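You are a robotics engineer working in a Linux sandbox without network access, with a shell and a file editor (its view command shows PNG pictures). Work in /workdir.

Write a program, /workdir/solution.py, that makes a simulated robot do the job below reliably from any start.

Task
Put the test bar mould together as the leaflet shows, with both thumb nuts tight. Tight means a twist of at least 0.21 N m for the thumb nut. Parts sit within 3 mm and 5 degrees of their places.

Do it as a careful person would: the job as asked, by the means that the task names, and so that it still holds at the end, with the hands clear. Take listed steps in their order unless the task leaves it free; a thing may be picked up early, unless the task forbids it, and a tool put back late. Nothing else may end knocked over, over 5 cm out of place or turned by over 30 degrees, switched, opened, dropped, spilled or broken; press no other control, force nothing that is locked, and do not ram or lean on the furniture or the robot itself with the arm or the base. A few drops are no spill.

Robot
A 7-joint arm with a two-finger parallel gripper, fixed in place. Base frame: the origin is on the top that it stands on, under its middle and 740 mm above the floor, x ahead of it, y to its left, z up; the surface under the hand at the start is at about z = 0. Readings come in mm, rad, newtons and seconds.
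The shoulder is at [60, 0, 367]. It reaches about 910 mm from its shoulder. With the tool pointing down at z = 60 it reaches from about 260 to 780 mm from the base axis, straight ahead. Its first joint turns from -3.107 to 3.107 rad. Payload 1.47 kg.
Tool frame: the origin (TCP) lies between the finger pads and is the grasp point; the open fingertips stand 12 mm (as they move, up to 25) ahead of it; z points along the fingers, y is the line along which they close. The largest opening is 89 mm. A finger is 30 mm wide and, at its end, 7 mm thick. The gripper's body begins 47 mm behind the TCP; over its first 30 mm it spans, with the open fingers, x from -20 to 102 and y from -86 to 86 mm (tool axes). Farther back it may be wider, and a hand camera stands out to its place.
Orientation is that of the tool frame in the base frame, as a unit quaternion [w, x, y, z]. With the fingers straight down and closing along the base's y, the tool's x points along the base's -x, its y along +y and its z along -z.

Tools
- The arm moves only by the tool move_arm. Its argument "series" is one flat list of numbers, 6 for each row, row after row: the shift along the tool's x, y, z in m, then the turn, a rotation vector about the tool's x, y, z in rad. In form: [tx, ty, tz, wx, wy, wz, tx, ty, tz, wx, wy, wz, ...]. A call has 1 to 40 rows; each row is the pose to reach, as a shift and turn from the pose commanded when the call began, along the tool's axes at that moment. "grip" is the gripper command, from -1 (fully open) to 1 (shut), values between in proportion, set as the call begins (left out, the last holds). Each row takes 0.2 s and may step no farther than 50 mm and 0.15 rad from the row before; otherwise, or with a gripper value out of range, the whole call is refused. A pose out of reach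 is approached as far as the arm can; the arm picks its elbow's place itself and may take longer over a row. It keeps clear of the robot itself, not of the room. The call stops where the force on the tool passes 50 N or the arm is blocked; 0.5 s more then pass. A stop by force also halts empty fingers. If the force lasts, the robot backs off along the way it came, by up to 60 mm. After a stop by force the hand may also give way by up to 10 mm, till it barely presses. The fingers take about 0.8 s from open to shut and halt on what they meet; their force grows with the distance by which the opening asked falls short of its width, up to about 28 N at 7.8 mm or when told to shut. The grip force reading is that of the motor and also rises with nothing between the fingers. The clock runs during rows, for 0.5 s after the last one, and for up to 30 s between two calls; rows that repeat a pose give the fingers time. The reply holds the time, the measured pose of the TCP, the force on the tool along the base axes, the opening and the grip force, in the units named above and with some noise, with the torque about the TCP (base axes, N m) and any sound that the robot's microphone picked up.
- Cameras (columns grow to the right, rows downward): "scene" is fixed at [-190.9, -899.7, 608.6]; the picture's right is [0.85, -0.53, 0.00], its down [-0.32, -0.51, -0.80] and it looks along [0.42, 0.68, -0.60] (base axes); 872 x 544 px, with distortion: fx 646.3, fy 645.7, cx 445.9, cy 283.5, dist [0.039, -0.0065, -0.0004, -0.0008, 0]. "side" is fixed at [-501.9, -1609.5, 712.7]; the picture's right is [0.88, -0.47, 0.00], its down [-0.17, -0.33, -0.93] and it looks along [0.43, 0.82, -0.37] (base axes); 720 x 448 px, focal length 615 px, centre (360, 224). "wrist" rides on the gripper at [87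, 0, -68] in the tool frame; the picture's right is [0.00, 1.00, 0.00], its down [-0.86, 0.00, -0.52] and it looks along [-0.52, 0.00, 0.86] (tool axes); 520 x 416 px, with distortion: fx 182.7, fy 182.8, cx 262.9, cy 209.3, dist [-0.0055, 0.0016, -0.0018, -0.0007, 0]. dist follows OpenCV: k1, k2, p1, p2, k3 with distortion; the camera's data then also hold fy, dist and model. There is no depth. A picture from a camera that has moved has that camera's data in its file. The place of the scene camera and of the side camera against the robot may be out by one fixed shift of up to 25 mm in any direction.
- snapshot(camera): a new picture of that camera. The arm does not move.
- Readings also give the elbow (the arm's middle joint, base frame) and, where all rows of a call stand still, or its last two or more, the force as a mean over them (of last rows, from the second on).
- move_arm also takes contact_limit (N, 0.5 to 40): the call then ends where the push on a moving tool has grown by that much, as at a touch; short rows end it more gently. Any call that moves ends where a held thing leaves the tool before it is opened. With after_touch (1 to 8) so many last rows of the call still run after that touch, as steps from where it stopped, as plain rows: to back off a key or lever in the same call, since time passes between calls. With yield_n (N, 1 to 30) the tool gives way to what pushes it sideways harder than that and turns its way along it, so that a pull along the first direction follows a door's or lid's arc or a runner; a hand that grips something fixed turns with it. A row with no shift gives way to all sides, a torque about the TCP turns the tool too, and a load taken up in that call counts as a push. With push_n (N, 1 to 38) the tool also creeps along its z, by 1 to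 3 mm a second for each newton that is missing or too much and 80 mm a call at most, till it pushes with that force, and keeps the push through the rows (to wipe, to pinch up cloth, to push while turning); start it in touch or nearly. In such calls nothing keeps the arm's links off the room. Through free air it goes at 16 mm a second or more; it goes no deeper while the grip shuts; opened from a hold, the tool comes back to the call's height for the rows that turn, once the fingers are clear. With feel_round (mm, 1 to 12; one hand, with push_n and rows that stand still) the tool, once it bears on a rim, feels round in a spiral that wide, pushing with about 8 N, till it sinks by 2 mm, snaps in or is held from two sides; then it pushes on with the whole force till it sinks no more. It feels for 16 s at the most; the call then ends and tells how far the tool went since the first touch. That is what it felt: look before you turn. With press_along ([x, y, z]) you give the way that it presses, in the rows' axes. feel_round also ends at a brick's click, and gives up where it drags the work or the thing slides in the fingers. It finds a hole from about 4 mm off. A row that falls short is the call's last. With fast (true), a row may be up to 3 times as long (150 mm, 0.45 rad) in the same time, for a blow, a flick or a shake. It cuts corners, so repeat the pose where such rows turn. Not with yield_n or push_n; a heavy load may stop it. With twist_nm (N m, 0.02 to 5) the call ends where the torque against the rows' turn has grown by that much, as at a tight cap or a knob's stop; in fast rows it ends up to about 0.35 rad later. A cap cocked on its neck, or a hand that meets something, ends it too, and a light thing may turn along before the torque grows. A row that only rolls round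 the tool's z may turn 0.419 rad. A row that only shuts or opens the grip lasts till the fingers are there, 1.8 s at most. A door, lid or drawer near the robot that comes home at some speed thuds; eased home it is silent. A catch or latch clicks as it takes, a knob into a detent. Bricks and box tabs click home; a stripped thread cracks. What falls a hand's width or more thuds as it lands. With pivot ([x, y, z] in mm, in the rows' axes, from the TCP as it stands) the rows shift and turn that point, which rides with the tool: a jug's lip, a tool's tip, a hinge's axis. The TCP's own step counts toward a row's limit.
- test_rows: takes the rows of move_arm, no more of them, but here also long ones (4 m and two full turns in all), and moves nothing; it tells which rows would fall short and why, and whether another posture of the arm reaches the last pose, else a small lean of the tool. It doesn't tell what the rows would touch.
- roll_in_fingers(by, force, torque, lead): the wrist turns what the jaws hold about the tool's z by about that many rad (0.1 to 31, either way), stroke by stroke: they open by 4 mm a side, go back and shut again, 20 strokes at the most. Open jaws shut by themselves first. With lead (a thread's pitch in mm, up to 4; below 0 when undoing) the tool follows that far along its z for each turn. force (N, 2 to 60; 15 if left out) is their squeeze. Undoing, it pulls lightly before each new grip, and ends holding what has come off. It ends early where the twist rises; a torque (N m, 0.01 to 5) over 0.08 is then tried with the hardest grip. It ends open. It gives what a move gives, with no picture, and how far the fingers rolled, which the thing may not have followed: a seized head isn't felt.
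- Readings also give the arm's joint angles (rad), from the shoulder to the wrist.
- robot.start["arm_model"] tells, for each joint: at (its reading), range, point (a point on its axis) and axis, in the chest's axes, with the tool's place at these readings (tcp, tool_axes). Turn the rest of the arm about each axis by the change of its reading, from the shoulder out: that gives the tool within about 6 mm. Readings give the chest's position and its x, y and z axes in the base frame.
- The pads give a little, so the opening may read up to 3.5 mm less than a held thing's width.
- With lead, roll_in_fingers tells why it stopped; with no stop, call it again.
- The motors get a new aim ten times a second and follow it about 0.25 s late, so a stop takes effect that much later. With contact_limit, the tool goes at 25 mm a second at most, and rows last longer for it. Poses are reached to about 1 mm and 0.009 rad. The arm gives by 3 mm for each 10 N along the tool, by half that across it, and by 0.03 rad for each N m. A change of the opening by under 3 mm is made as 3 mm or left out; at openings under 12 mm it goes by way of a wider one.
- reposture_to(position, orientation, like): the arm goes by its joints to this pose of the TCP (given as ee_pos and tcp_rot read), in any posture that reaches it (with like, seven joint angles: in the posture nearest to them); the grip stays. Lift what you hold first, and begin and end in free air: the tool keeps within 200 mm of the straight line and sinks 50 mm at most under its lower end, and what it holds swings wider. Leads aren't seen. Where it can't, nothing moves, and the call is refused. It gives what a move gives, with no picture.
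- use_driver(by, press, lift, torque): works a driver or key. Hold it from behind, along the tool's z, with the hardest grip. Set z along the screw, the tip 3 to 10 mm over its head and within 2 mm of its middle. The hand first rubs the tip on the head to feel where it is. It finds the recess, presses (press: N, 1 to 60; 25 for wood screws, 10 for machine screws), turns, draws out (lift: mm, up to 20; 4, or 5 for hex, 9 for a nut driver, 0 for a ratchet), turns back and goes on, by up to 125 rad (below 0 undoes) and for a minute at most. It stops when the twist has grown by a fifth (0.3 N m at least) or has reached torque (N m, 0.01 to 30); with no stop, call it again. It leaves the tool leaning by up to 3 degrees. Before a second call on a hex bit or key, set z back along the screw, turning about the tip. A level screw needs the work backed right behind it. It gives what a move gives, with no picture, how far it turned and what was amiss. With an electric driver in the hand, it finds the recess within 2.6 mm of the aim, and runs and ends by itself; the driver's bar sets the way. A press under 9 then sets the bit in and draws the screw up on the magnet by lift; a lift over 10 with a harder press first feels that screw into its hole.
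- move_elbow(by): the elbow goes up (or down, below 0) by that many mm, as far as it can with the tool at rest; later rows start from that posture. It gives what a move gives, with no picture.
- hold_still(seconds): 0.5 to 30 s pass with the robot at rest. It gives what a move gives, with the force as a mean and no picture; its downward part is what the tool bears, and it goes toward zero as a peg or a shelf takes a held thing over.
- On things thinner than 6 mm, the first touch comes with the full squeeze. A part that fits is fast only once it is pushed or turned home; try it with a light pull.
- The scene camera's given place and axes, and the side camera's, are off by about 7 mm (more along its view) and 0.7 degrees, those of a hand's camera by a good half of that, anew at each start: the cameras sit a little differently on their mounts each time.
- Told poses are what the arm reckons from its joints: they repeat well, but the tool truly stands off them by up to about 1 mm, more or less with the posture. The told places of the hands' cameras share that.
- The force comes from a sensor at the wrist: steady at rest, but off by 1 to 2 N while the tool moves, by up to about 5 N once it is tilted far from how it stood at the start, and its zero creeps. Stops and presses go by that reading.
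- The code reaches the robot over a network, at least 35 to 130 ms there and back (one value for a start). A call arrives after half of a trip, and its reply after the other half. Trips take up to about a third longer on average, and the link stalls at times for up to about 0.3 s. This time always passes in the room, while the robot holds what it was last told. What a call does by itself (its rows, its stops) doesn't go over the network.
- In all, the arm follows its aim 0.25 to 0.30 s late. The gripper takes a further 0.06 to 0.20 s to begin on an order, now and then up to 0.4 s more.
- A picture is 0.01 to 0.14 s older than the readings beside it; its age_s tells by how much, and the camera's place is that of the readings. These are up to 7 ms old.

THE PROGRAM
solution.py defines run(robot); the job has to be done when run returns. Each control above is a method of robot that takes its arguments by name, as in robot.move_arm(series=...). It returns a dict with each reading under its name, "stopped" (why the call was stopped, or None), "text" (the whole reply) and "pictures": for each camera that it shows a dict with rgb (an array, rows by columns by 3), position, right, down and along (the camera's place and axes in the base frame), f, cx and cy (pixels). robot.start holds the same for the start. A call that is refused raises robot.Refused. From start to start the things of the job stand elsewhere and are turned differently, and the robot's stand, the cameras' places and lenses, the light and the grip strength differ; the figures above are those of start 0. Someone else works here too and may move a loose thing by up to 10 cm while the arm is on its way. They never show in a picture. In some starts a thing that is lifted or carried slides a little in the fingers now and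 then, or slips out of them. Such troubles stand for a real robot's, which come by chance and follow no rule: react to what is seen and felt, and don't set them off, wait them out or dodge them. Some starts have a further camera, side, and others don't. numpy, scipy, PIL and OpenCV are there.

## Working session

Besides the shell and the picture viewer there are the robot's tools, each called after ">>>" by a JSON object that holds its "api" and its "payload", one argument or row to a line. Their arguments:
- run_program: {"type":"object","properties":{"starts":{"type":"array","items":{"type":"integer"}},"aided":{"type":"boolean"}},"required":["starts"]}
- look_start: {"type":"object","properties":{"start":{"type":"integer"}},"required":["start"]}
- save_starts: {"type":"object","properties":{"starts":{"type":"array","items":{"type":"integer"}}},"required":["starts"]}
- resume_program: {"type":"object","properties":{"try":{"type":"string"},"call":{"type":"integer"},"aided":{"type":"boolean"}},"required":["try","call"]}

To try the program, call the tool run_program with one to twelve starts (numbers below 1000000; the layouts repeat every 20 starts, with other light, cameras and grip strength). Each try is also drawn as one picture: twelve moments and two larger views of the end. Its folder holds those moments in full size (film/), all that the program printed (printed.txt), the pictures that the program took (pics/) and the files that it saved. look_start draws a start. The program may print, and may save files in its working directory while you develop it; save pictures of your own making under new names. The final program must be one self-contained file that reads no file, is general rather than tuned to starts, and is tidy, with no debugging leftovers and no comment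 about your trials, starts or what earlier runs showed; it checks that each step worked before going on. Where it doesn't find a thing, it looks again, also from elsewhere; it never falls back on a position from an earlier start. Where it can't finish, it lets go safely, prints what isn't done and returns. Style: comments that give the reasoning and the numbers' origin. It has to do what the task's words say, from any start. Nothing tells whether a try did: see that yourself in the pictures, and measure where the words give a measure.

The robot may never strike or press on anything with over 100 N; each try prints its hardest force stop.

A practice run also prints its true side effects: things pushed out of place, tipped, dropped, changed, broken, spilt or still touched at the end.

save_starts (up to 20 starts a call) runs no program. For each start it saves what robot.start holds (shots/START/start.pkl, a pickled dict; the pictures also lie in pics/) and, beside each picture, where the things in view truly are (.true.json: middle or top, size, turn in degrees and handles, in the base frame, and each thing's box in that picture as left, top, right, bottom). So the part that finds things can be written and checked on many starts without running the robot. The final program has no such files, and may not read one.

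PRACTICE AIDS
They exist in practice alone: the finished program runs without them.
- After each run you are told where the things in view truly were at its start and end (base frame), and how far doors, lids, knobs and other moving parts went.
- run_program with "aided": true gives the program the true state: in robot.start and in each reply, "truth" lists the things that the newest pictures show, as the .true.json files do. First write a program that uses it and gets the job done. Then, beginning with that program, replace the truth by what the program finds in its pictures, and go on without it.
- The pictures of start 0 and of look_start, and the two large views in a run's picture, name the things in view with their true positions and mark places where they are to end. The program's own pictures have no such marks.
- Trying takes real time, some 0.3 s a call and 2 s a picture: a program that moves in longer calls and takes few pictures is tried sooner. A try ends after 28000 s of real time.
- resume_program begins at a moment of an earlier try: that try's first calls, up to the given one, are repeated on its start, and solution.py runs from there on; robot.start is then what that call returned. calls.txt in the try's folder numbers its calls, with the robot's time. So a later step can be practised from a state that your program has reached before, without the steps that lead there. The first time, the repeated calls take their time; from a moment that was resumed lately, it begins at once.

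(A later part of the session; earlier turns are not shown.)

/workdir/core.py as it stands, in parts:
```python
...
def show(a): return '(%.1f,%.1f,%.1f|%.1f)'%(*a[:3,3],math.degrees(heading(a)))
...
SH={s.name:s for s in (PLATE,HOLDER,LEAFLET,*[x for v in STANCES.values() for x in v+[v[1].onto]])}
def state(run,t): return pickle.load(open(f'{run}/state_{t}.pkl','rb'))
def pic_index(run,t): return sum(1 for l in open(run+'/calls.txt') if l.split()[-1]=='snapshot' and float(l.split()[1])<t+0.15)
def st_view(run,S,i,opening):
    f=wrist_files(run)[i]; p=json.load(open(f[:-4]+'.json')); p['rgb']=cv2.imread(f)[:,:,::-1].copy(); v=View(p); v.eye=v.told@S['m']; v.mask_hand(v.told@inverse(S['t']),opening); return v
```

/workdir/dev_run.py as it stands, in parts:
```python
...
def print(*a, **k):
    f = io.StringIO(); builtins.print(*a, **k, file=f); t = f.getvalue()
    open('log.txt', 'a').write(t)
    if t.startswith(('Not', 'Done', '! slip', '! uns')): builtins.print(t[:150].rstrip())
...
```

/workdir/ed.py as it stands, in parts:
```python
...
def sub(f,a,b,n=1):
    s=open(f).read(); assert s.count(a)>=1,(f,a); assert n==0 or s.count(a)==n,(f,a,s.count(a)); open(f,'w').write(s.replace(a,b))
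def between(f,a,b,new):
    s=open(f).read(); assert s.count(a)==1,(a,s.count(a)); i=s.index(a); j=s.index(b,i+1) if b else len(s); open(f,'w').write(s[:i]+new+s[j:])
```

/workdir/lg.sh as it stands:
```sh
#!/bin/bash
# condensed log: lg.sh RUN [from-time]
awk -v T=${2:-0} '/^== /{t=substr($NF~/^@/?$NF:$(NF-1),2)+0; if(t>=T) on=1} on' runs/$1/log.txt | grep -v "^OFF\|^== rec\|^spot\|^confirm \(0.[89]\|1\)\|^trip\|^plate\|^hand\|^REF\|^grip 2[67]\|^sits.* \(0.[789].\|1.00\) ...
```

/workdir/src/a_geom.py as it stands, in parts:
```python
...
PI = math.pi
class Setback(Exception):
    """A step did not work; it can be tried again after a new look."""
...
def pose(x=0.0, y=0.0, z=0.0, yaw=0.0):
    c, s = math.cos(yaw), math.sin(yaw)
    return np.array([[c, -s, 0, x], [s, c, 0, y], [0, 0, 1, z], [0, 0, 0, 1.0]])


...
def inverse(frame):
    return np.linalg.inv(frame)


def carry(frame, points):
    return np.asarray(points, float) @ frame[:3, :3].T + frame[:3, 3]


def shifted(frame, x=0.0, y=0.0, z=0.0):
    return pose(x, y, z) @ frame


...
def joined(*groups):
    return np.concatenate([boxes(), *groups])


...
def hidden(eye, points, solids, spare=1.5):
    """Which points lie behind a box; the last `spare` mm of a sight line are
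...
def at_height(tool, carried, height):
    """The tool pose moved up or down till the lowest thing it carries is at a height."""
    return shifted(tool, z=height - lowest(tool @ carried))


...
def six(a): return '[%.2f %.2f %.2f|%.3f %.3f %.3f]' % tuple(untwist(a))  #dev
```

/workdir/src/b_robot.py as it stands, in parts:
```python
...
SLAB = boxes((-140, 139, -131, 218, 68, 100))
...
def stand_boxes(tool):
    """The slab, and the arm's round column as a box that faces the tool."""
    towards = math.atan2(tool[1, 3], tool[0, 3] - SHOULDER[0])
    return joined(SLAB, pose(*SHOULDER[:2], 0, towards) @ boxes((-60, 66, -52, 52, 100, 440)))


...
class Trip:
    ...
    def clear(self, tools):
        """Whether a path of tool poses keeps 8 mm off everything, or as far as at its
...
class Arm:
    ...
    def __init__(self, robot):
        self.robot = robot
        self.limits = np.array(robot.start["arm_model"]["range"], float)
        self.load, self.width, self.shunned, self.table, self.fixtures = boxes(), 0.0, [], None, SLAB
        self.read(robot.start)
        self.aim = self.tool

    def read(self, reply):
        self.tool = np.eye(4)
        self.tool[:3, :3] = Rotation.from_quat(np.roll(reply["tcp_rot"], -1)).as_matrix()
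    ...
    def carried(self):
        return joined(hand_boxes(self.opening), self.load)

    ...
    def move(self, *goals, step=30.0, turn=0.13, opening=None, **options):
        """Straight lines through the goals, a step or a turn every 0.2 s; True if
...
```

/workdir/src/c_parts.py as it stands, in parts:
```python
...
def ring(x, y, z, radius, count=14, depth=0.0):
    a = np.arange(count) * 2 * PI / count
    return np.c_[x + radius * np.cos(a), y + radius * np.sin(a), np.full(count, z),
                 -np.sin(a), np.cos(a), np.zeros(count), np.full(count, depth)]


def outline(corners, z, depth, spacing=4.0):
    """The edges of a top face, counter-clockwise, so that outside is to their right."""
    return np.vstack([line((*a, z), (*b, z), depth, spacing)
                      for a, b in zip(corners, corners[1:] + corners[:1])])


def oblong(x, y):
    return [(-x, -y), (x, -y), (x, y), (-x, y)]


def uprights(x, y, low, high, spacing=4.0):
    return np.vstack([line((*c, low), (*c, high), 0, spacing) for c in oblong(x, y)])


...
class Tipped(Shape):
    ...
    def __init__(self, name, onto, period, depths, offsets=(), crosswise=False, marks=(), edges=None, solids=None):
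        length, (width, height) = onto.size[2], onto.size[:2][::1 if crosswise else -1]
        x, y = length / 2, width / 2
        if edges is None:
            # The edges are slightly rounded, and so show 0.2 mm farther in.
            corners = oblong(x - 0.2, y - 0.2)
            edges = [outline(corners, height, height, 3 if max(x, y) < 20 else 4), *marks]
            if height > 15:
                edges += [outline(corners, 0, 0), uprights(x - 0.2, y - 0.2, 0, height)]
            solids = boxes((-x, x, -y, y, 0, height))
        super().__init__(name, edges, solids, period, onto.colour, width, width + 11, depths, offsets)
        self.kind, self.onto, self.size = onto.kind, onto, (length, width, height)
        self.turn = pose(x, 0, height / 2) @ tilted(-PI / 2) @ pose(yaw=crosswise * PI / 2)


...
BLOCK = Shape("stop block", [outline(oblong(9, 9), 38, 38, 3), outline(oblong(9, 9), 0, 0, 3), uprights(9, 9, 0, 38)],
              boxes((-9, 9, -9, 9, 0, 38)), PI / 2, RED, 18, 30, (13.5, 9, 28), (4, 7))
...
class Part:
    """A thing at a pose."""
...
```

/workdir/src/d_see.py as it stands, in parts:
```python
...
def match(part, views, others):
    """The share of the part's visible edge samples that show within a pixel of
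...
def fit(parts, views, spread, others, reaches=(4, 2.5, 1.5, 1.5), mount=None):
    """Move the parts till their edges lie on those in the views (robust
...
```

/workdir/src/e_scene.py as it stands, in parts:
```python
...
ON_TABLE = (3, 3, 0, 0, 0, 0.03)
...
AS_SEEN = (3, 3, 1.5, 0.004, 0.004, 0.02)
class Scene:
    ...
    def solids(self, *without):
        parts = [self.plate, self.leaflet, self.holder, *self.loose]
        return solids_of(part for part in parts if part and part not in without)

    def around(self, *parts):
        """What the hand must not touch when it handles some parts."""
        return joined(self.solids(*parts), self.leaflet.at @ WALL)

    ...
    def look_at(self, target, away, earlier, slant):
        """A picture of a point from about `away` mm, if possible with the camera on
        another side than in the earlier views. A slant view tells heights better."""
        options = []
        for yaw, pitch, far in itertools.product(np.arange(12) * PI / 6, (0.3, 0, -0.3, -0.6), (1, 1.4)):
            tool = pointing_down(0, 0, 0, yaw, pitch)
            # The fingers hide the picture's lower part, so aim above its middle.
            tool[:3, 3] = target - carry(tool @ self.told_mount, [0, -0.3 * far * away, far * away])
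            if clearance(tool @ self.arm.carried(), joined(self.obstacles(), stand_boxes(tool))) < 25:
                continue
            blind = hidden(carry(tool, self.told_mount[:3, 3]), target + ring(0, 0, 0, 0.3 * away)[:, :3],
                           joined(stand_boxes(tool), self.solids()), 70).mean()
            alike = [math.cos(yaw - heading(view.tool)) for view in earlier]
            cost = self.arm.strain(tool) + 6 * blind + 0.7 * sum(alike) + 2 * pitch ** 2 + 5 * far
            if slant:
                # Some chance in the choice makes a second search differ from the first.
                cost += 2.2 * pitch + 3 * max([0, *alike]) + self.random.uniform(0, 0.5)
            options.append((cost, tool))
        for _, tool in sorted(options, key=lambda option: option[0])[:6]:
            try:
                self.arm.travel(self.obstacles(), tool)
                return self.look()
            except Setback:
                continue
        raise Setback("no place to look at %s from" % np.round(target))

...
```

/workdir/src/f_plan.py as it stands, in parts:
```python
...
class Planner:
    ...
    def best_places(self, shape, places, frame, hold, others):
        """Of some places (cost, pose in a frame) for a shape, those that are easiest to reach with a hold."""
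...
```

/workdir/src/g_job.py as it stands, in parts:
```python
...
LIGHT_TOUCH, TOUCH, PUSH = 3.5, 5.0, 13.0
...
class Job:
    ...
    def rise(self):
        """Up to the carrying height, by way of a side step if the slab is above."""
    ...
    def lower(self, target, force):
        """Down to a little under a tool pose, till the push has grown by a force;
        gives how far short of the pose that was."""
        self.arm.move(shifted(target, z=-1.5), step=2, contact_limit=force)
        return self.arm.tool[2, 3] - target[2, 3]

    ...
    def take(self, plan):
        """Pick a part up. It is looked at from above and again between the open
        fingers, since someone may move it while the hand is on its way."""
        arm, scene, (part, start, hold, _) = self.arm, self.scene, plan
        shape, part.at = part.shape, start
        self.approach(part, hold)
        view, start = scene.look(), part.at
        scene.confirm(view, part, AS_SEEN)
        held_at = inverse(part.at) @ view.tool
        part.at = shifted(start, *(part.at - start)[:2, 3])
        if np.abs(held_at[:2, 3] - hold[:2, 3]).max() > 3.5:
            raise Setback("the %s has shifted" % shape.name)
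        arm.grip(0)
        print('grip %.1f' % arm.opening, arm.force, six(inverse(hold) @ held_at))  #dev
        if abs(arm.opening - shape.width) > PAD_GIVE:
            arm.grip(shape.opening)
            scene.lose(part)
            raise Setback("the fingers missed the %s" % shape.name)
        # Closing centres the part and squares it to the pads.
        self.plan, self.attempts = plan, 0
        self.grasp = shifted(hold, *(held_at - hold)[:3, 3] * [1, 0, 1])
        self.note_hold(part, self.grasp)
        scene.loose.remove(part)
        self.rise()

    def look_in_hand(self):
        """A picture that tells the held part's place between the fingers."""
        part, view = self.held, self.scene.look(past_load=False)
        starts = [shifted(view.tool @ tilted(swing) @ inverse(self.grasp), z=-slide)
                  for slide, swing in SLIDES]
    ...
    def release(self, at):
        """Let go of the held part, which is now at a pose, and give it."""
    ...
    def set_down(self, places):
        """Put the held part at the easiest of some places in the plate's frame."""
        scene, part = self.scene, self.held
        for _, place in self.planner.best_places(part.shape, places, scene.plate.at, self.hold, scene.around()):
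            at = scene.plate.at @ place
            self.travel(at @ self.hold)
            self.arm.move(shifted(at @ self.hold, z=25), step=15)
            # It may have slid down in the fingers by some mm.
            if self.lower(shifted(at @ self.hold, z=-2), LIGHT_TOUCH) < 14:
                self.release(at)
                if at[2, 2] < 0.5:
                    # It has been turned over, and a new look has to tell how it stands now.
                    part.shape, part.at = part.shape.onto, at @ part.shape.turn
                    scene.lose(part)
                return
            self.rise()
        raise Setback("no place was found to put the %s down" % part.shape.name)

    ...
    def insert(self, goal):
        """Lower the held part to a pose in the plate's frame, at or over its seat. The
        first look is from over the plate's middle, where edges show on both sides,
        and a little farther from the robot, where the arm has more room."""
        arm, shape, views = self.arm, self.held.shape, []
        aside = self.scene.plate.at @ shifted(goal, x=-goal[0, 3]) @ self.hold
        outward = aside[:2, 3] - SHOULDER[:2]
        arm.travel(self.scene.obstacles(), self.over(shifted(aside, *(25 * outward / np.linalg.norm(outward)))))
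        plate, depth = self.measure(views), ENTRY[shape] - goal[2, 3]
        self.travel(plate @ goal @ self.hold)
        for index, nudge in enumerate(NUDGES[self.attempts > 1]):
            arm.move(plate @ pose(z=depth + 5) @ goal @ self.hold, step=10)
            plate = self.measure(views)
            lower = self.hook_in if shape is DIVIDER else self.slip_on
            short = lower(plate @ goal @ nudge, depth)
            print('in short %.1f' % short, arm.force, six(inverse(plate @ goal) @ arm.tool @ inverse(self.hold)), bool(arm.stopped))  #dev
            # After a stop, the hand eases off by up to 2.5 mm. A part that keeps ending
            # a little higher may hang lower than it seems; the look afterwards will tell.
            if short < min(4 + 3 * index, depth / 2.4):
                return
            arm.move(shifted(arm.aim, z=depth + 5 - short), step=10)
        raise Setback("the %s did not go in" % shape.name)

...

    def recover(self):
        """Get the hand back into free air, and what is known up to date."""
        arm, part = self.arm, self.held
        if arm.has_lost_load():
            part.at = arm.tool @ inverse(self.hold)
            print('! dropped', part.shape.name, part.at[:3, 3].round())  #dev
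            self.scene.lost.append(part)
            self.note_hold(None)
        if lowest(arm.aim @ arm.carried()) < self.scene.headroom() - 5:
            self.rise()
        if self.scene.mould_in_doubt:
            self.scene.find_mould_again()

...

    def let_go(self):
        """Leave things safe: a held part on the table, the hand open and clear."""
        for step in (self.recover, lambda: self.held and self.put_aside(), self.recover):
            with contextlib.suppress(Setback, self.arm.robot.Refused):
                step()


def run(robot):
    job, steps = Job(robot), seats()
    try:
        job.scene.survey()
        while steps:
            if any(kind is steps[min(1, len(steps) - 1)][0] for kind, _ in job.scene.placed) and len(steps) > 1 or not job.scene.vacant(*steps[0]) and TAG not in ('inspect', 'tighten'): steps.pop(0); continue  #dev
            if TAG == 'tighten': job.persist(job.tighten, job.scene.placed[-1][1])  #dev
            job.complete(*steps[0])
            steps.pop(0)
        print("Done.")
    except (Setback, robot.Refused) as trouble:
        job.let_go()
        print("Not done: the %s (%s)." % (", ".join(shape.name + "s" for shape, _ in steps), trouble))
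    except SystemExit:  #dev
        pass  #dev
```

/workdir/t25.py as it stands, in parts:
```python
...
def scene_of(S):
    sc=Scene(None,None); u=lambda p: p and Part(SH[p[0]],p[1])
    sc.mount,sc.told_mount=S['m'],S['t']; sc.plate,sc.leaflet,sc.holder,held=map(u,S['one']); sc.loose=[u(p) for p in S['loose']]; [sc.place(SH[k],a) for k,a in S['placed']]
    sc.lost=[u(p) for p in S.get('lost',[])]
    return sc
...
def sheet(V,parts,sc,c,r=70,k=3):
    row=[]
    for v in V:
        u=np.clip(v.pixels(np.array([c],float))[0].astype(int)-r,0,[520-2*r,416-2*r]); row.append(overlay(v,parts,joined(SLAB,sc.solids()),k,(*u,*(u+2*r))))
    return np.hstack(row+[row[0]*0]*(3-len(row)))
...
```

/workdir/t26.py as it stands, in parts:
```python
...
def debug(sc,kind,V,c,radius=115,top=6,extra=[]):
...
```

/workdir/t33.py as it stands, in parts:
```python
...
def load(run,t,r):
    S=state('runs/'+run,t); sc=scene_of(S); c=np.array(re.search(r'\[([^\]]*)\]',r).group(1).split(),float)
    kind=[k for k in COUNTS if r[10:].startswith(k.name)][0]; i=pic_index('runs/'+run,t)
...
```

```bash
cd /workdir && ./lg.sh 034_start35 560 | head -40; echo ------; ./lg.sh 034_start32 1060 | head -90
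```

```text
== stop block @573.6 
plan 1.8 stop block (156.9,-506.3,-0.0|-116.4) [2.06 0 -57.32|0 -0.300 0] (15.0,-13.0,18.0|0.0) 0
grip 18.5 [ 0.9 -0.1  0.4] [0.48 0.33 0.19|0 -0.001 -0.005]
inject stop block [0 0] [ 221. -419.   98.] in plate [268. -18.]
! slip? move_arm 587.1 [ 220. -421.  156.] [ 220. -421.  156.] 32.3 ['heard: thud']
TA: the part has left the fingers
== setback @589.1 
! dropped stop block [ 221. -419.   98.]
recognise stop block [ 221. -419.] 3 [('28', 'p block', '0.99', '[224.10 -397.82 -0.61|0 -0 -0.150]'), ('11', 'p block', '0.81', '[223.74 -391.37 2.05|0.193 0.022 -0.145]')]
  true [([225, -397, 19], -99, 0)] found [ 224. -398.   19.]
plan 1.8 stop block (224.1,-397.8,0.0|-98.6) [2.06 0 -57.32|0 -0.300 0] (15.0,-13.0,18.0|0.0) 0
grip 18.5 [0.9 0.  0.8] [0.63 0.04 -0.06|0.004 -0 0]
down -0.2 in short -0.2 [0.7 1.  1. ] [-0.50 0.39 -0.18|0.002 -0.002 0.001] True
== stop block @645.7 
plan 2.0 stop block (200.7,-471.7,-0.0|68.8) [-2.06 0 -57.32|0 0.300 0] (-10.0,13.0,18.0|180.0) 0
grip 18.5 [ 0.8 -0.4  0.6] [0.25 -0.11 0.32|-0.004 -0.001 0.010]
inject stop block [0.39 0.41] [ 244. -356.   94.] in plate [205.   5.]
TA: the part has left the fingers
== setback @669.0 
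! dropped stop block [ 260. -379.   95.]
recognise stop block [ 260. -379.] 3 [('50', 'p block', '0.88', '[258.11 -313.11 1.91|0 0 -1.837]')]
  true [([258, -313, 9], 110, 90)] found [ 258. -313.    9.]
plan 4.1 lying stop block (258.1,-313.1,0.0|-105.2) [-6.88 0 -39.04|-0.701 -0 -3.062] (268.4,-82.2,19.0|-51.6) 0
grip 18.5 [-0.3 -0.1  0.3] [-2.05 0.21 2.85|-0.007 0.002 -0.007]
TA: no place was found to put the lying stop block down
== setback @724.3 
plan 0.4 lying stop block (150.0,-425.0,-0.0|180.0) [-11.64 0 -27.63|0 1.000 0] (265.8,-88.5,19.0|-51.6) 0
grip 18.5 [2.4 2.3 1.1] [-2.62 -0.56 2.91|-0.004 0.001 0.002]
TA: no place was found to put the lying stop block down
== setback @756.0 
TA: no place was found to put the lying stop block down
== setback @756.0 
TA: no place was found to put the lying stop block down
== setback @756.0 
TA: no place was found to put the lying stop block down
== setback @756.0 
TA: no place was found to put the lying stop block down
== setback @756.0 
TA: no place was found to put the lying stop block down
== setback @756.0 
------
== setback @1082.0 
! dropped thumb nut [ 334. -683.  124.]
recognise thumb nut [ 228. -533.] 3 [('28', 'its rim', '0.83', '[334.56 -548.50 -0.07|-0.005 0.005 1.577]')]
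  true [([334, -548, 13], 179, 90)] found [ 335. -551.   14.]
plan 1.1 thumb nut on its rim (334.6,-548.5,0.0|90.3) [3.00 0 -26.32|-0 -0 -3.142] (173.8,-165.8,0.0|134.9) 0
confirm 0.71 54 [0.03 0.13 -0.00|-0 -0 -0.006] 1
grip 25.6 [-0.7 -0.9  0.9] [-0.48 1.12 1.04|-0.001 0.002 -0.008]
TA: no place was found to put the thumb nut on its rim down
== setback @1129.8 
TA: no place was found to put the thumb nut on its rim down
== setback @1129.8 
TA: no place was found to put the thumb nut on its rim down
== setback @1129.8 
TA: no place was found to put the thumb nut on its rim down
== setback @1129.8 
TA: no place was found to put the thumb nut on its rim down
== setback @1129.8 
TA: no place was found to put the thumb nut on its rim down
== setback @1129.8 
TA: no place was found to put the thumb nut on its rim down
== setback @1129.8 
TA: no place was found to put the thumb nut on its rim down
== setback @1129.8 
TA: no place was found to put the thumb nut on its rim down
== setback @1129.8 
TA: no place was found to put the thumb nut on its rim down
== setback @1129.8 
Not done: the thumb nuts (it went wrong twelve times).
```

```bash
cd /workdir && cat core.py | head -30; cat > t40.py <<'E'
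from core import *
import pickle
np.set_printoptions(precision=2, suppress=True, linewidth=150)
print(np.array(pickle.load(open('shots/0/start.pkl','rb'))['arm_model']['range']).T)
for t in ('510.4','512.6','521.6','523.8','653.3','663.5'):
    s=pickle.load(open('runs/034_start29/state_%s.pkl'%t,'rb'))
    plate=s['one'][0][1]; want=plate@pose(z=27)@s['plan'][2]@s['hold']
    print(t,'aim',show(s['aim']),s['aim'][:3,2],'want',show(want),want[:3,2], six(inverse(want)@s['aim']))
E
python3 t40.py
```

```text
import glob,pickle
for _f in sorted(glob.glob('/workdir/src/[a-y]_*.py')): exec(compile(open(_f).read(),_f,'exec'))
np.set_printoptions(precision=3,suppress=True,linewidth=170)
def overlay(view,parts,others=None,sc=2,crop=None):
    im=cv2.resize(view.rgb[:,:,::-1],None,fx=sc,fy=sc,interpolation=cv2.INTER_CUBIC)
    m=cv2.resize(view.clear,None,fx=sc,fy=sc,interpolation=cv2.INTER_NEAREST)
    cs,_=cv2.findContours(m,cv2.RETR_LIST,cv2.CHAIN_APPROX_NONE); cv2.drawContours(im,cs,-1,(255,0,255),1)
    for p in parts:
        o=joined(solids_of(q for q in parts if q is not p),boxes() if others is None else others)
        pl,f,n,w=view.edges(p,1.5,o); at=view.pixels(carry(p.at,pl)); ok=(np.abs(((at-f)*n).sum(1))<1)&(w>.3)
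        for u,k in zip(at,ok): cv2.circle(im,tuple(int(round(x*16)) for x in (u+.5)*sc-.5),16,(0,255,0) if k else (0,0,255),-1,cv2.LINE_AA,4)
    if crop: im=im[crop[1]*sc:crop[3]*sc,crop[0]*sc:crop[2]*sc]
    return im
import json,os
NOM=np.eye(4); NOM[:3,:3]=np.array([[0,1,0],[-0.8563,0,-0.5165],[-0.5165,0,0.8563]]).T; NOM[:3,3]=[86.6,0,-68]
def load_view(png,opening=89,mount=None):
    p=json.load(open(png[:-4]+'.json')); p['rgb']=cv2.imread(png)[:,:,::-1].copy(); v=View(p)
    if mount is not None: v.eye=v.told@mount
    if 'wrist' in png: v.mask_hand(v.told@inverse(NOM),opening)
    return v
def wrist_files(run): return sorted(glob.glob(run+'/pics/*_wrist.png'),key=lambda f:int(os.path.basename(f).split('_')[0]))[1:]
def show(a): return '(%.1f,%.1f,%.1f|%.1f)'%(*a[:3,3],math.degrees(heading(a)))
NAMES={'slotted end bar':BAR,'clamp strap':STRAP,'divider strip':DIVIDER,'stop block':BLOCK,'thumb nut':NUT}
PLATES={1:(240,150,-90),5:(550,-240,180),7:(240,50,-90),9:(240,-150,-90),10:(240,-200,-90),15:(240,-150,-90)}
def truth(i):
    T={}
    for c in ['scene','wrist','side']:
        for t in json.load(open(f'/workdir/shots/{i%20}/pics/000_{c}.true.json'))['things']: T[(t['name'],tuple(t['centre']))]=t
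    P=[];plate=leaf=None
    for t in T.values():
[[-3.05 -2.02 -3.05 -0.05 -3.05 -1.66 -3.05]
 [ 3.05  2.06  3.05  3.16  3.05  3.11  3.05]]
510.4 aim (201.8,-197.9,110.0|-90.0) [ 0.01  0.16 -0.99] want (202.2,-192.5,101.3|-90.0) [ 0.    0.16 -0.99] [3.95 0.41 -9.48|0.006 -0.002 -0.001]
512.6 aim (201.9,-195.1,204.5|-90.0) [-0.    0.16 -0.99] want (202.2,-192.5,101.3|-90.0) [ 0.    0.16 -0.99] [-14.03 0.30 -102.30|-0.001 -0.004 0.000]
521.6 aim (202.0,-196.2,108.4|-90.0) [ 0.01  0.16 -0.99] want (201.3,-191.1,101.6|-90.0) [-0.    0.15 -0.99] [4.05 -0.73 -7.50|0.006 -0.007 -0.001]
523.8 aim (201.0,-193.3,207.1|-90.0) [-0.    0.16 -0.99] want (201.3,-191.1,101.6|-90.0) [-0.    0.15 -0.99] [-13.71 0.28 -104.63|-0.001 -0.006 -0.000]
653.3 aim (206.7,-192.8,110.7|0.0) [-0.15 -0.   -0.99] want (206.0,-190.3,101.0|-0.0) [-0.15  0.   -0.99] [-0.72 2.48 -9.67|-0.000 -0.000 -0.000]
663.5 aim (207.8,-193.5,110.1|0.1) [-0.16 -0.   -0.99] want (206.4,-190.3,101.3|-0.0) [-0.15  0.   -0.99] [0.01 3.19 -8.92|-0.000 -0.002 -0.002]
```

```bash
cd /workdir && cat t33.py t26.py t25.py | head -90; ls runs/034_start29/rec_*
```

```text
from t25 import *
import re
def events(run):
    """(time of last state, centre, kind, index of the first picture) of each recognise call after a drop"""
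    L=open('runs/%s/log.txt'%run).read().split('\n'); out=[]
    for i,l in enumerate(L):
        if l.startswith('== setback'):
            t=float(l.split('@')[1].split()[0]); nx=[x for x in L[i+1:i+14] if x.startswith(('recognise','==','plan','! dropped'))]
            r=[x for x in nx[:2] if x.startswith('recognise')]
            if r and not nx[0].startswith(('plan','==')): out.append((t,nx[0].startswith('! dropped'),r[0]))
    return out
def load(run,t,r):
    S=state('runs/'+run,t); sc=scene_of(S); c=np.array(re.search(r'\[([^\]]*)\]',r).group(1).split(),float)
    kind=[k for k in COUNTS if r[10:].startswith(k.name)][0]; i=pic_index('runs/'+run,t)
    return sc,kind,c,[st_view('runs/'+run,S,k,S['opening']) for k in range(i,i+3)]
if __name__=='__main__':
    rows=[]
    for run in sys.argv[1:]:
        for t,dropped,r in events(run):
            if not dropped: continue
            sc,kind,c,V=load(run,t,r); t0=time.time(); print(run,t,'was',r[r.index('[(') if '[(' in r else -2:][:70])
            R=sc.recognise(kind,V,c,115,Part(kind,pose(*c,85)))
            if kind is DIVIDER: rows.append(sheet(V,R[:1],sc,R[0].at[:3,3] if R else (*c,20),80,2))
    if len(rows)%2: rows.append(rows[0]*0)
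    cv2.imwrite('v/%s.png'%sys.argv[1][4:],np.vstack([np.hstack(rows[k:k+2]) for k in range(0,len(rows),2)]))
from t33 import *
def debug(sc,kind,V,c,radius=115,top=6,extra=[]):
    others=joined(SLAB,sc.solids()); out=[]; V=[v.only(kind.colour,others) for v in V]
    field=EdgeField(V,np.array(c[:2],float),radius,kind.radius+25,np.arange(0,100,3.),others,3)
    for shape,at in [(s,at) for s in STANCES[kind] for at in seek_fallen(s,field,True)]+extra:
            p=Part(shape,at); e=sc.evidence(p,V,others); sh,n=match(p,V,others); solid=joined(TABLE,FOOT,others)
            out.append((n*(sh-.55)+1000*any(at is a for _,a in extra),'%s %s -> %s e%.0f sh%.2f n%d gap%.1f low%.1f ov%.2f'%(shape.name[:14],at[:3,3].round(),six(p.at),e,sh,n,clearance(p.solids,solid),lowest(p.solids),overlap(p.solids,solid)),tint(p,V,others),p))
    out.sort(key=lambda o:-o[0])
    for o in out[:top]: print(o[1],o[2])
    return [o[3] for o in out]
if __name__=='__main__':
    sc,kind,c,V=load('032_start16',98.7,'recognise end bar [261. 162.]')
    debug(sc,kind,V,c,extra=[(BAR,twist([264.38,158.73,15.46,-0.557,0.052,0.169]))])
    # the divider that stood on end
    run='runs/032_start9'; S=state(run,771.2); sc=scene_of(S); i=pic_index(run,946.5)
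    V=[st_view(run,S,k,33) for k in range(i-4,i-1)]; E=SH['divider on end']
    R=debug(sc,DIVIDER,V,(350,-350),extra=[(E,pose(350,-350,0,y)) for y in (0,PI/2)],top=5)
    cv2.imwrite('v/a.png',sheet(V,R[:1],sc,(350,-350,65),110,2))
from core import *
import sys,time
def scene_of(S):
    sc=Scene(None,None); u=lambda p: p and Part(SH[p[0]],p[1])
    sc.mount,sc.told_mount=S['m'],S['t']; sc.plate,sc.leaflet,sc.holder,held=map(u,S['one']); sc.loose=[u(p) for p in S['loose']]; [sc.place(SH[k],a) for k,a in S['placed']]
    sc.lost=[u(p) for p in S.get('lost',[])]
    return sc
def near_views(run,t,n,opening,c,far=260):
    run='runs/'+run; S=state(run,t); i=pic_index(run,t); V=[st_view(run,S,k,opening) for k in range(i,min(i+n,len(wrist_files(run))))]
    return S,[v for v in V if np.linalg.norm(v.eye[:3,3]-c)<far and abs(v.pixels(np.array([c],float))[0]-[260,170]).max()<170]
def sheet(V,parts,sc,c,r=70,k=3):
    row=[]
    for v in V:
        u=np.clip(v.pixels(np.array([c],float))[0].astype(int)-r,0,[520-2*r,416-2*r]); row.append(overlay(v,parts,joined(SLAB,sc.solids()),k,(*u,*(u+2*r))))
    return np.hstack(row+[row[0]*0]*(3-len(row)))
if __name__=='__main__':
  rows=[]
  for run,t,op,c,kind in [('028_start14',527.7,40,(311,-154,10),NUT),('028_start10',418.7,30,(265,-331,10),BLOCK),('028_start2',None,46,(273,69,20),BAR)]:
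    if t is None: t=[float(f.split('_')[-1][:-4]) for f in glob.glob('runs/'+run+'/state_*')]; t=min(x for x in t if x>119)
    S,V=near_views(run,t,12,op,c,330); V=V[:3]; sc=scene_of(S); t0=time.time()
    print(run,t,len(V),[v.eye[:3,3].round() for v in V])
    R=sc.recognise(kind,V,np.array(c[:2],float),115,Part(kind,pose(*c[:2],85))); print('%.1fs'%(time.time()-t0))
    rows.append(sheet(V,R[:1],sc,R[0].at[:3,3] if R else c))
  cv2.imwrite('v/a.png',np.vstack(rows))
runs/034_start29/rec_415.0.pkl
runs/034_start29/rec_436.7.pkl
runs/034_start29/rec_456.7.pkl
runs/034_start29/rec_479.4.pkl
runs/034_start29/rec_566.9.pkl
runs/034_start29/rec_581.8.pkl
runs/034_start29/rec_597.7.pkl
runs/034_start29/rec_619.1.pkl
runs/034_start29/rec_709.5.pkl
runs/034_start29/rec_749.5.pkl
```

```bash
cd /workdir && sed -n 30,60p core.py; cat > t41.py <<'E'
from t26 import *
def rec(run,t):
    run='runs/'+run; S=state(run,t); sc=scene_of(S); k,n,c,r,e,T=pickle.load(open('%s/rec_%.1f.pkl'%(run,t),'rb'))
    i=pic_index(run,t+0.11); V=[st_view(run,S,j,S['opening']) for j in range(i-n,i)]
    kind=SH[k]; T={tuple(t['centre']):t for X in T for t in X if kind.name.split()[-1] in t['name']}
    known=[carry(p.at,[0,0,kind.height/2]) for p in sc.loose]+[carry(sc.plate.at@a,[0,0,kind.height/2]) for _,a in sc.placed]
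    T=[t for c_,t in T.items() if min([np.linalg.norm(k-c_) for k in known],default=99)>5]
    return sc,kind,V,c,r,e and Part(SH[e[0]],e[1]),T
if __name__=='__main__':
    rows=[]
    for a in sys.argv[1:]:
        run,t=a.split('@'); sc,kind,V,c,r,e,T=rec(run,float(t)); print(a,[(t['centre'],t['yaw'],t.get('tilt')) for t in T],[v.eye[:3,3].round() for v in V])
        R=debug(sc,kind,V,c,r,4)
        rows.append(sheet(V,R[:1],sc,T[0]['centre'] if T else (*c,20),50,4))
    cv2.imwrite('v/a.png',np.vstack(rows))
E
python3 t41.py 034_start29@415.0 034_start29@566.9 034_start29@709.5
```

```text
    for t in T.values():
        x,y=t['centre'][:2]; a=math.radians(t['yaw'])
        if t['name'] in NAMES:
            sh=NAMES[t['name']]; P.append(Part(sh,pose(x,y,HOLDER_FLOOR if sh is DIVIDER else 0,a+(PI/2 if sh in (BAR,STRAP) else 0))))
        if t['name']=='mould base plate': plate=Part(PLATE,pose(x,y,0,a))
        if t['name']=='leaflet': leaf=Part(LEAFLET,pose(x,y,0,a)@pose(0,-96.5))
    if plate is None: x,y,a=PLATES[i%20]; plate=Part(PLATE,pose(x,y,0,math.radians(a)))
    return plate,leaf,P
def start_of(run): return int(run.rstrip('/').split('start')[-1])
SH={s.name:s for s in (PLATE,HOLDER,LEAFLET,*[x for v in STANCES.values() for x in v+[v[1].onto]])}
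def state(run,t): return pickle.load(open(f'{run}/state_{t}.pkl','rb'))
def pic_index(run,t): return sum(1 for l in open(run+'/calls.txt') if l.split()[-1]=='snapshot' and float(l.split()[1])<t+0.15)
def st_view(run,S,i,opening):
    f=wrist_files(run)[i]; p=json.load(open(f[:-4]+'.json')); p['rgb']=cv2.imread(f)[:,:,::-1].copy(); v=View(p); v.eye=v.told@S['m']; v.mask_hand(v.told@inverse(S['t']),opening); return v
034_start29@415.0 [([221.0, -194.0, 47.0], -90.0, 66)] [array([ 237., -215.,  249.]), array([ 250., -196.,  248.]), array([ 257., -211.,  248.])]Traceback (most recent call last):
  File "/workdir/t41.py", line 13, in <module>
    R=debug(sc,kind,V,c,r,4)
  File "/workdir/t26.py", line 7, in debug
    out.append((n*(sh-.55)+1000*any(at is a for _,a in extra),'%s %s -> %s e%.0f sh%.2f n%d gap%.1f low%.1f ov%.2f'%(shape.name[:14],at[:3,3].round(),six(p.at),e,sh,n,clearance(p.solids,solid),lowest(p.solids),overlap(p.solids,solid)),tint(p,V,others),p))
                                                              ~~~~~~~~~~~~~~~~~~~~~~~~~~~~~~~~~~~~~~~~~~~~~~~~~~~~~^~~~~~~~~~~~~~~~~~~~~~~~~~~~~~~~~~~~~~~~~~~~~~~~~~~~~~~~~~~~~~~~~~~~~~~~~~~~~~~~~~~~~~~~~~~~~~~~~~~~~~~~~~~~~~~~~~~~~~~
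TypeError: must be real number, not tuple
```

```bash
cd /workdir && sed -i 's/e=sc.evidence(p,V,others);/e=sc.evidence(p,V,others)[0];/' t26.py && python3 t41.py 034_start29@415.0 034_start29@566.9 034_start29@709.5
```

```text
034_start29@415.0 [([221.0, -194.0, 47.0], -90.0, 66)] [array([ 237., -215.,  249.]), array([ 250., -196.,  248.]), array([ 257., -211.,  248.])]
stop block [ 236. -196.   38.] -> [238.47 -193.39 37.11|1.645 -0.021 -2.661] e9 sh0.80 n88 gap-2.7 low28.9 ov0.02 [ 0.886 -0.022 -0.733]
stop block [ 236. -196.   38.] -> [238.62 -191.85 37.31|-1.601 -0.130 2.590] e3 sh0.73 n78 gap-3.3 low28.2 ov0.02 [ 0.874 -0.014 -0.725]
lying stop blo [ 209. -199.   18.] -> [207.09 -199.39 18.33|-0.000 -0.000 -1.532] e-inf sh0.94 n33 gap-8.5 low18.3 ov0.39 [ 0.972 -0.027 -1.001]
lying stop blo [ 209. -196.   18.] -> [206.75 -199.53 19.10|-0.000 -0.000 -1.584] e-inf sh0.90 n29 gap-8.4 low19.1 ov0.39 [ 0.959 -0.033 -0.981]
034_start29@566.9 [([221.0, -197.0, 49.0], -90.0, 90)] [array([ 236., -214.,  248.]), array([ 255., -200.,  248.]), array([ 356., -402.,  232.])]
lying stop blo [ 221. -187.   43.] -> [221.85 -194.04 39.57|0.155 -0.054 -0.008] e5 sh0.78 n64 gap-2.3 low37.2 ov0.00 [ 0.906  0.002 -0.672]
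lying stop blo [ 221. -196.   42.] -> [221.63 -195.97 38.78|0.000 0.000 -0.002] e7 sh0.81 n47 gap-1.2 low38.8 ov0.00 [ 0.922  0.006 -0.702]
stop block [ 209. -196.   18.] -> [211.31 -196.33 18.66|0.000 0.000 1.562] e9 sh0.98 n27 gap-8.0 low18.7 ov0.14 [ 0.874  0.018 -0.595]
lying stop blo [ 224. -193.   39.] -> [221.70 -195.76 38.34|0.000 0.000 0.010] e4 sh0.74 n46 gap-1.7 low38.3 ov0.00 [ 0.922 -0.001 -0.702]
034_start29@709.5 [([222.0, -198.0, 49.0], -90.0, 90)] [array([ 257., -205.,  248.]), array([ 235., -215.,  248.]), array([ 243., -430.,  231.])]
stop block [ 233. -196.   21.] -> [232.55 -196.79 19.05|0.000 -0.000 1.588] e12 sh1.00 n34 gap-2.2 low19.0 ov0.12 [ 1.002 -0.008 -0.89 ]
stop block [ 233. -196.   21.] -> [232.49 -197.12 19.33|-0.000 0.000 0.033] e10 sh0.94 n35 gap-2.3 low19.3 ov0.06 [ 0.992  0.    -0.89 ]
lying stop blo [ 227. -196.   37.] -> [222.95 -196.38 39.50|0.056 -0.031 0.002] e4 sh0.76 n59 gap-1.3 low38.4 ov0.00 [ 0.934 -0.008 -0.826]
stop block [ 215. -196.   12.] -> [212.45 -197.03 18.98|0.000 -0.000 1.536] e9 sh0.98 n26 gap-8.3 low19.0 ov0.14 [ 0.92   0.006 -0.782]
```

View /workdir/v/a.png

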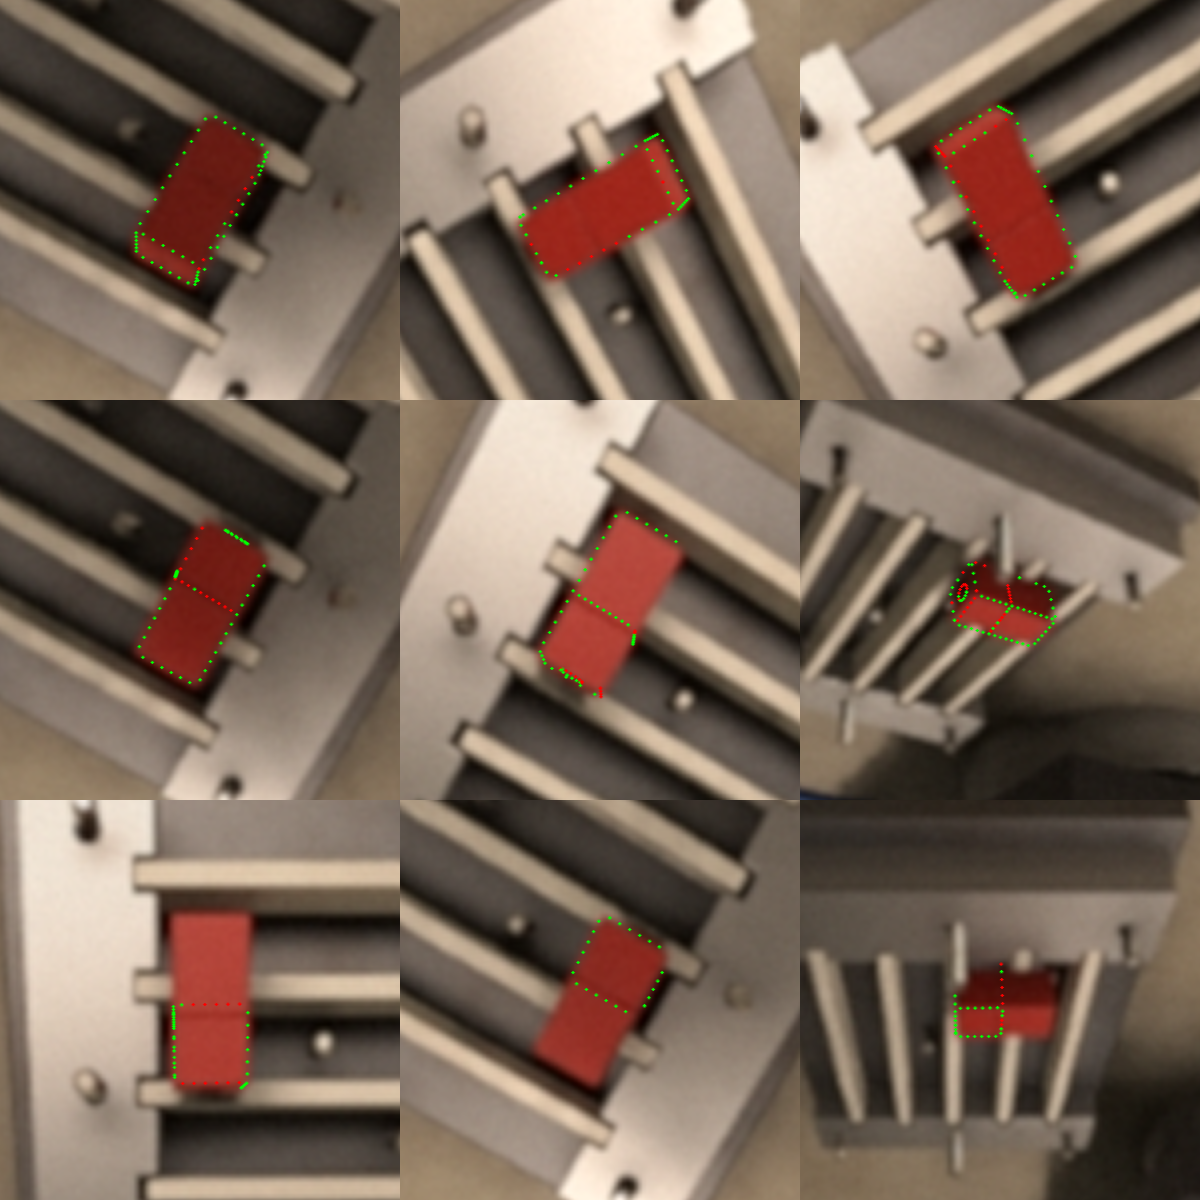

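```bash
cd /workdir && cat > t42.py <<'E'
from t25 import *
rows=[]
for run,t0,t1,op,sh,at in [('034_start35',669.0,724.3,29,'lying stop block',pose(258.1,-313.1,0,math.radians(-105.2))),('034_start35',724.3,756.0,29,'lying stop block',pose(150,-425,0,PI))]:
    run='runs/'+run; S=state(run,t1); sc=scene_of(S); i=pic_index(run,t1)
    for k in (i-2,i-1):
        v=st_view(run,S,k,op); p=Part(SH[sh],at); fit([p],[v],ON_TABLE,SLAB); a=p.at; m0=match(p,[v],SLAB); r0=sheet([v],[p],sc,(*at[:2,3],9),60,4)[:,:480]
        fit([p],[v],AS_SEEN,SLAB); print(k,six(inverse(at)@a),m0,six(inverse(a)@p.at),match(p,[v],SLAB), show(v.tool))
        rows.append(np.vstack([r0,sheet([v],[p],sc,(*at[:2,3],9),60,4)[:,:480]]))
cv2.imwrite('v/a.png',np.hstack(rows))
E
python3 t42.py
```

```text
87 [1.22 0.39 0.00|0.000 0.000 -0.005] (np.float64(0.8551930573027012), np.int64(59)) [-0.83 0.05 0.99|0.000 0.001 -0.001] (np.float64(0.8563408285884534), np.int64(59)) (259.5,-307.3,114.3|74.8)
88 [1.88 0.74 0.00|-0.000 -0.000 -0.003] (np.float64(0.6725218174821239), np.int64(59)) [-3.70 -0.07 1.71|-0.000 -0.001 -0.007] (np.float64(0.7494000580351231), np.int64(59)) (260.5,-307.8,39.1|74.7)
89 [1.32 0.68 0.00|0.000 -0.000 -0.002] (np.float64(0.9562436966668992), np.int64(42)) [-0.18 -0.03 1.71|0.000 -0.000 -0.002] (np.float64(0.9498934064592633), np.int64(42)) (161.2,-425.4,111.6|-180.0)
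90 [1.11 0.42 0.00|0.000 -0.000 0.006] (np.float64(0.7804878048780488), np.int64(41)) [-0.61 -0.01 3.61|0.000 -0.000 0.001] (np.float64(0.975609756097561), np.int64(41)) (160.1,-425.9,27.2|-179.9)
```

View /workdir/v/a.png

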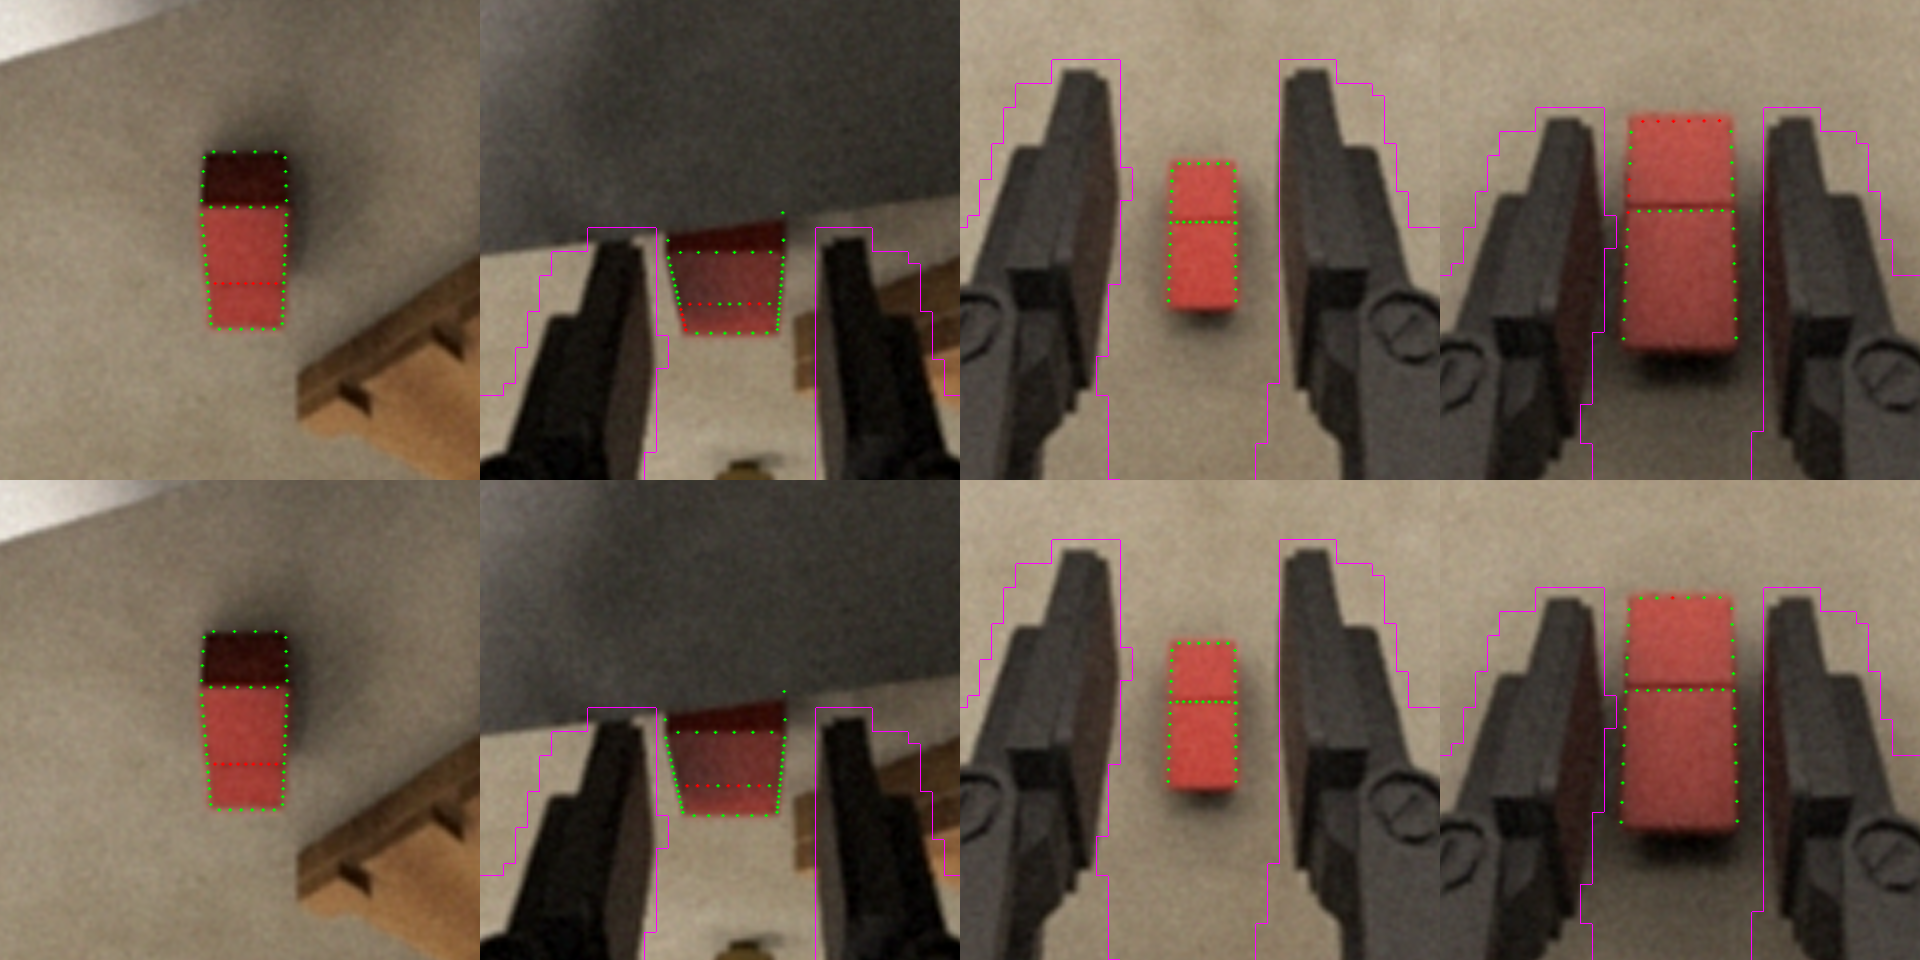

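```bash
cd /workdir && cp -r src bak/src_034 && cat ed.py && cat > p1.py <<'E'
from ed import *
# block edges
sub(C,"""            # The edges are slightly rounded, and so show 0.2 mm farther in.
            corners = oblong(x - 0.2, y - 0.2)
            edges = [outline(corners, height, height, 3 if max(x, y) < 20 else 4), *marks]
            if height > 15:
                edges += [outline(corners, 0, 0), uprights(x - 0.2, y - 0.2, 0, height)]
""","""            # The long parts' edges are slightly rounded, and so show 0.2 mm farther in.
            shown, spacing = ((x, y), 3) if onto.kind is BLOCK else ((x - 0.2, y - 0.2), 4)
            edges = [outline(oblong(*shown), height, height, spacing), *marks]
            if height > 15:
                edges += [outline(oblong(*shown), 0, 0), uprights(*shown, 0, height)]
""")
sub(B,"""                self.aim = self.tool
                self.shunned.append(self.joints)
                raise Setback("the arm fell short of a pose")
""","""                # If instead it gave way to something, which takes 20 N, the aim stands.
                if np.linalg.norm(self.force) < 12:
                    self.aim = self.tool
                    self.shunned.append(self.joints)
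                raise Setback("the arm fell short of a pose")
""")
sub(G,"""        for _, place in self.planner.best_places(part.shape, places, scene.plate.at, self.hold, scene.around()):
""","""        # The hold is known to some mm only, so the fingertips may seem to reach under the part.
        raised = shifted(scene.plate.at, z=4)
        for _, place in self.planner.best_places(part.shape, places, raised, self.hold, scene.around()):
""")
sub(G,"""            arm.move(plate @ pose(z=depth + 5) @ goal @ self.hold, step=10)
            plate""","""            if not arm.move(plate @ pose(z=depth + 5) @ goal @ self.hold, step=5, contact_limit=TOUCH + 2):
                raise Setback("something lies over the %s's place" % shape.name)
            plate""")
between(G,"    def let_go(self):","\n\ndef run(robot):",'''    def put_down_here(self):
        """The last resort: straight down to a touch, and open."""
        self.lower(at_height(self.arm.aim, self.arm.carried(), 0), TOUCH)
        self.release(self.arm.tool @ inverse(self.hold))

    def let_go(self):
        """Leave things safe: a held part on the table, the hand open and clear."""
        for step in (self.put_aside, self.put_aside, self.put_down_here, None):
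            with contextlib.suppress(Setback, self.arm.robot.Refused):
                self.get_clear()
                if self.held and step:
                    step()
''')
sub(G,'''    def recover(self):
        """Get the hand back into free air, and what is known up to date."""
''','''    def get_clear(self):
        """Get the hand back into free air, and take note of a part that has fallen."""
''')
sub(G,"""            self.rise()
        if self.scene.mould_in_doubt:
""","""            self.rise()

    def recover(self):
        self.get_clear()
        if self.scene.mould_in_doubt:
""")
sub(E_ if 'E_' in globals() else E,"""            blind = hidden(carry(tool, self.told_mount[:3, 3]), target + ring(0, 0, 0, 0.3 * away)[:, :3],
                           joined(stand_boxes(tool), self.solids()), 70).mean()
""","""            eye = carry(tool, self.told_mount[:3, 3])
            blind = hidden(eye, target + ring(0, 0, 0, 0.3 * away)[:, :3], joined(stand_boxes(tool), self.solids()), 70).mean()
""")
sub(E,"""                cost += 2.2 * pitch + 3 * max([0, *alike]) + self.random.uniform(0, 0.5)
""","""                close = [0.7 - np.linalg.norm(eye - view.eye[:3, 3]) / away for view in earlier]
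                cost += 2.2 * pitch + 1.5 * max([0, *alike]) + 9 * max([0, *close]) + self.random.uniform(0, 0.5)
""")
E
python3 p1.py && git diff --stat 2>/dev/null; diff <(cat bak/src_034/*.py) <(cat src/*.py) | wc -l
```

```text
A,B,C,D,E,F,G=['/workdir/src/'+n for n in ('a_geom.py','b_robot.py','c_parts.py','d_see.py','e_scene.py','f_plan.py','g_job.py')]
def sub(f,a,b,n=1):
    s=open(f).read(); assert s.count(a)>=1,(f,a); assert n==0 or s.count(a)==n,(f,a,s.count(a)); open(f,'w').write(s.replace(a,b))
def between(f,a,b,new):
    s=open(f).read(); assert s.count(a)==1,(a,s.count(a)); i=s.index(a); j=s.index(b,i+1) if b else len(s); open(f,'w').write(s[:i]+new+s[j:])
68
```

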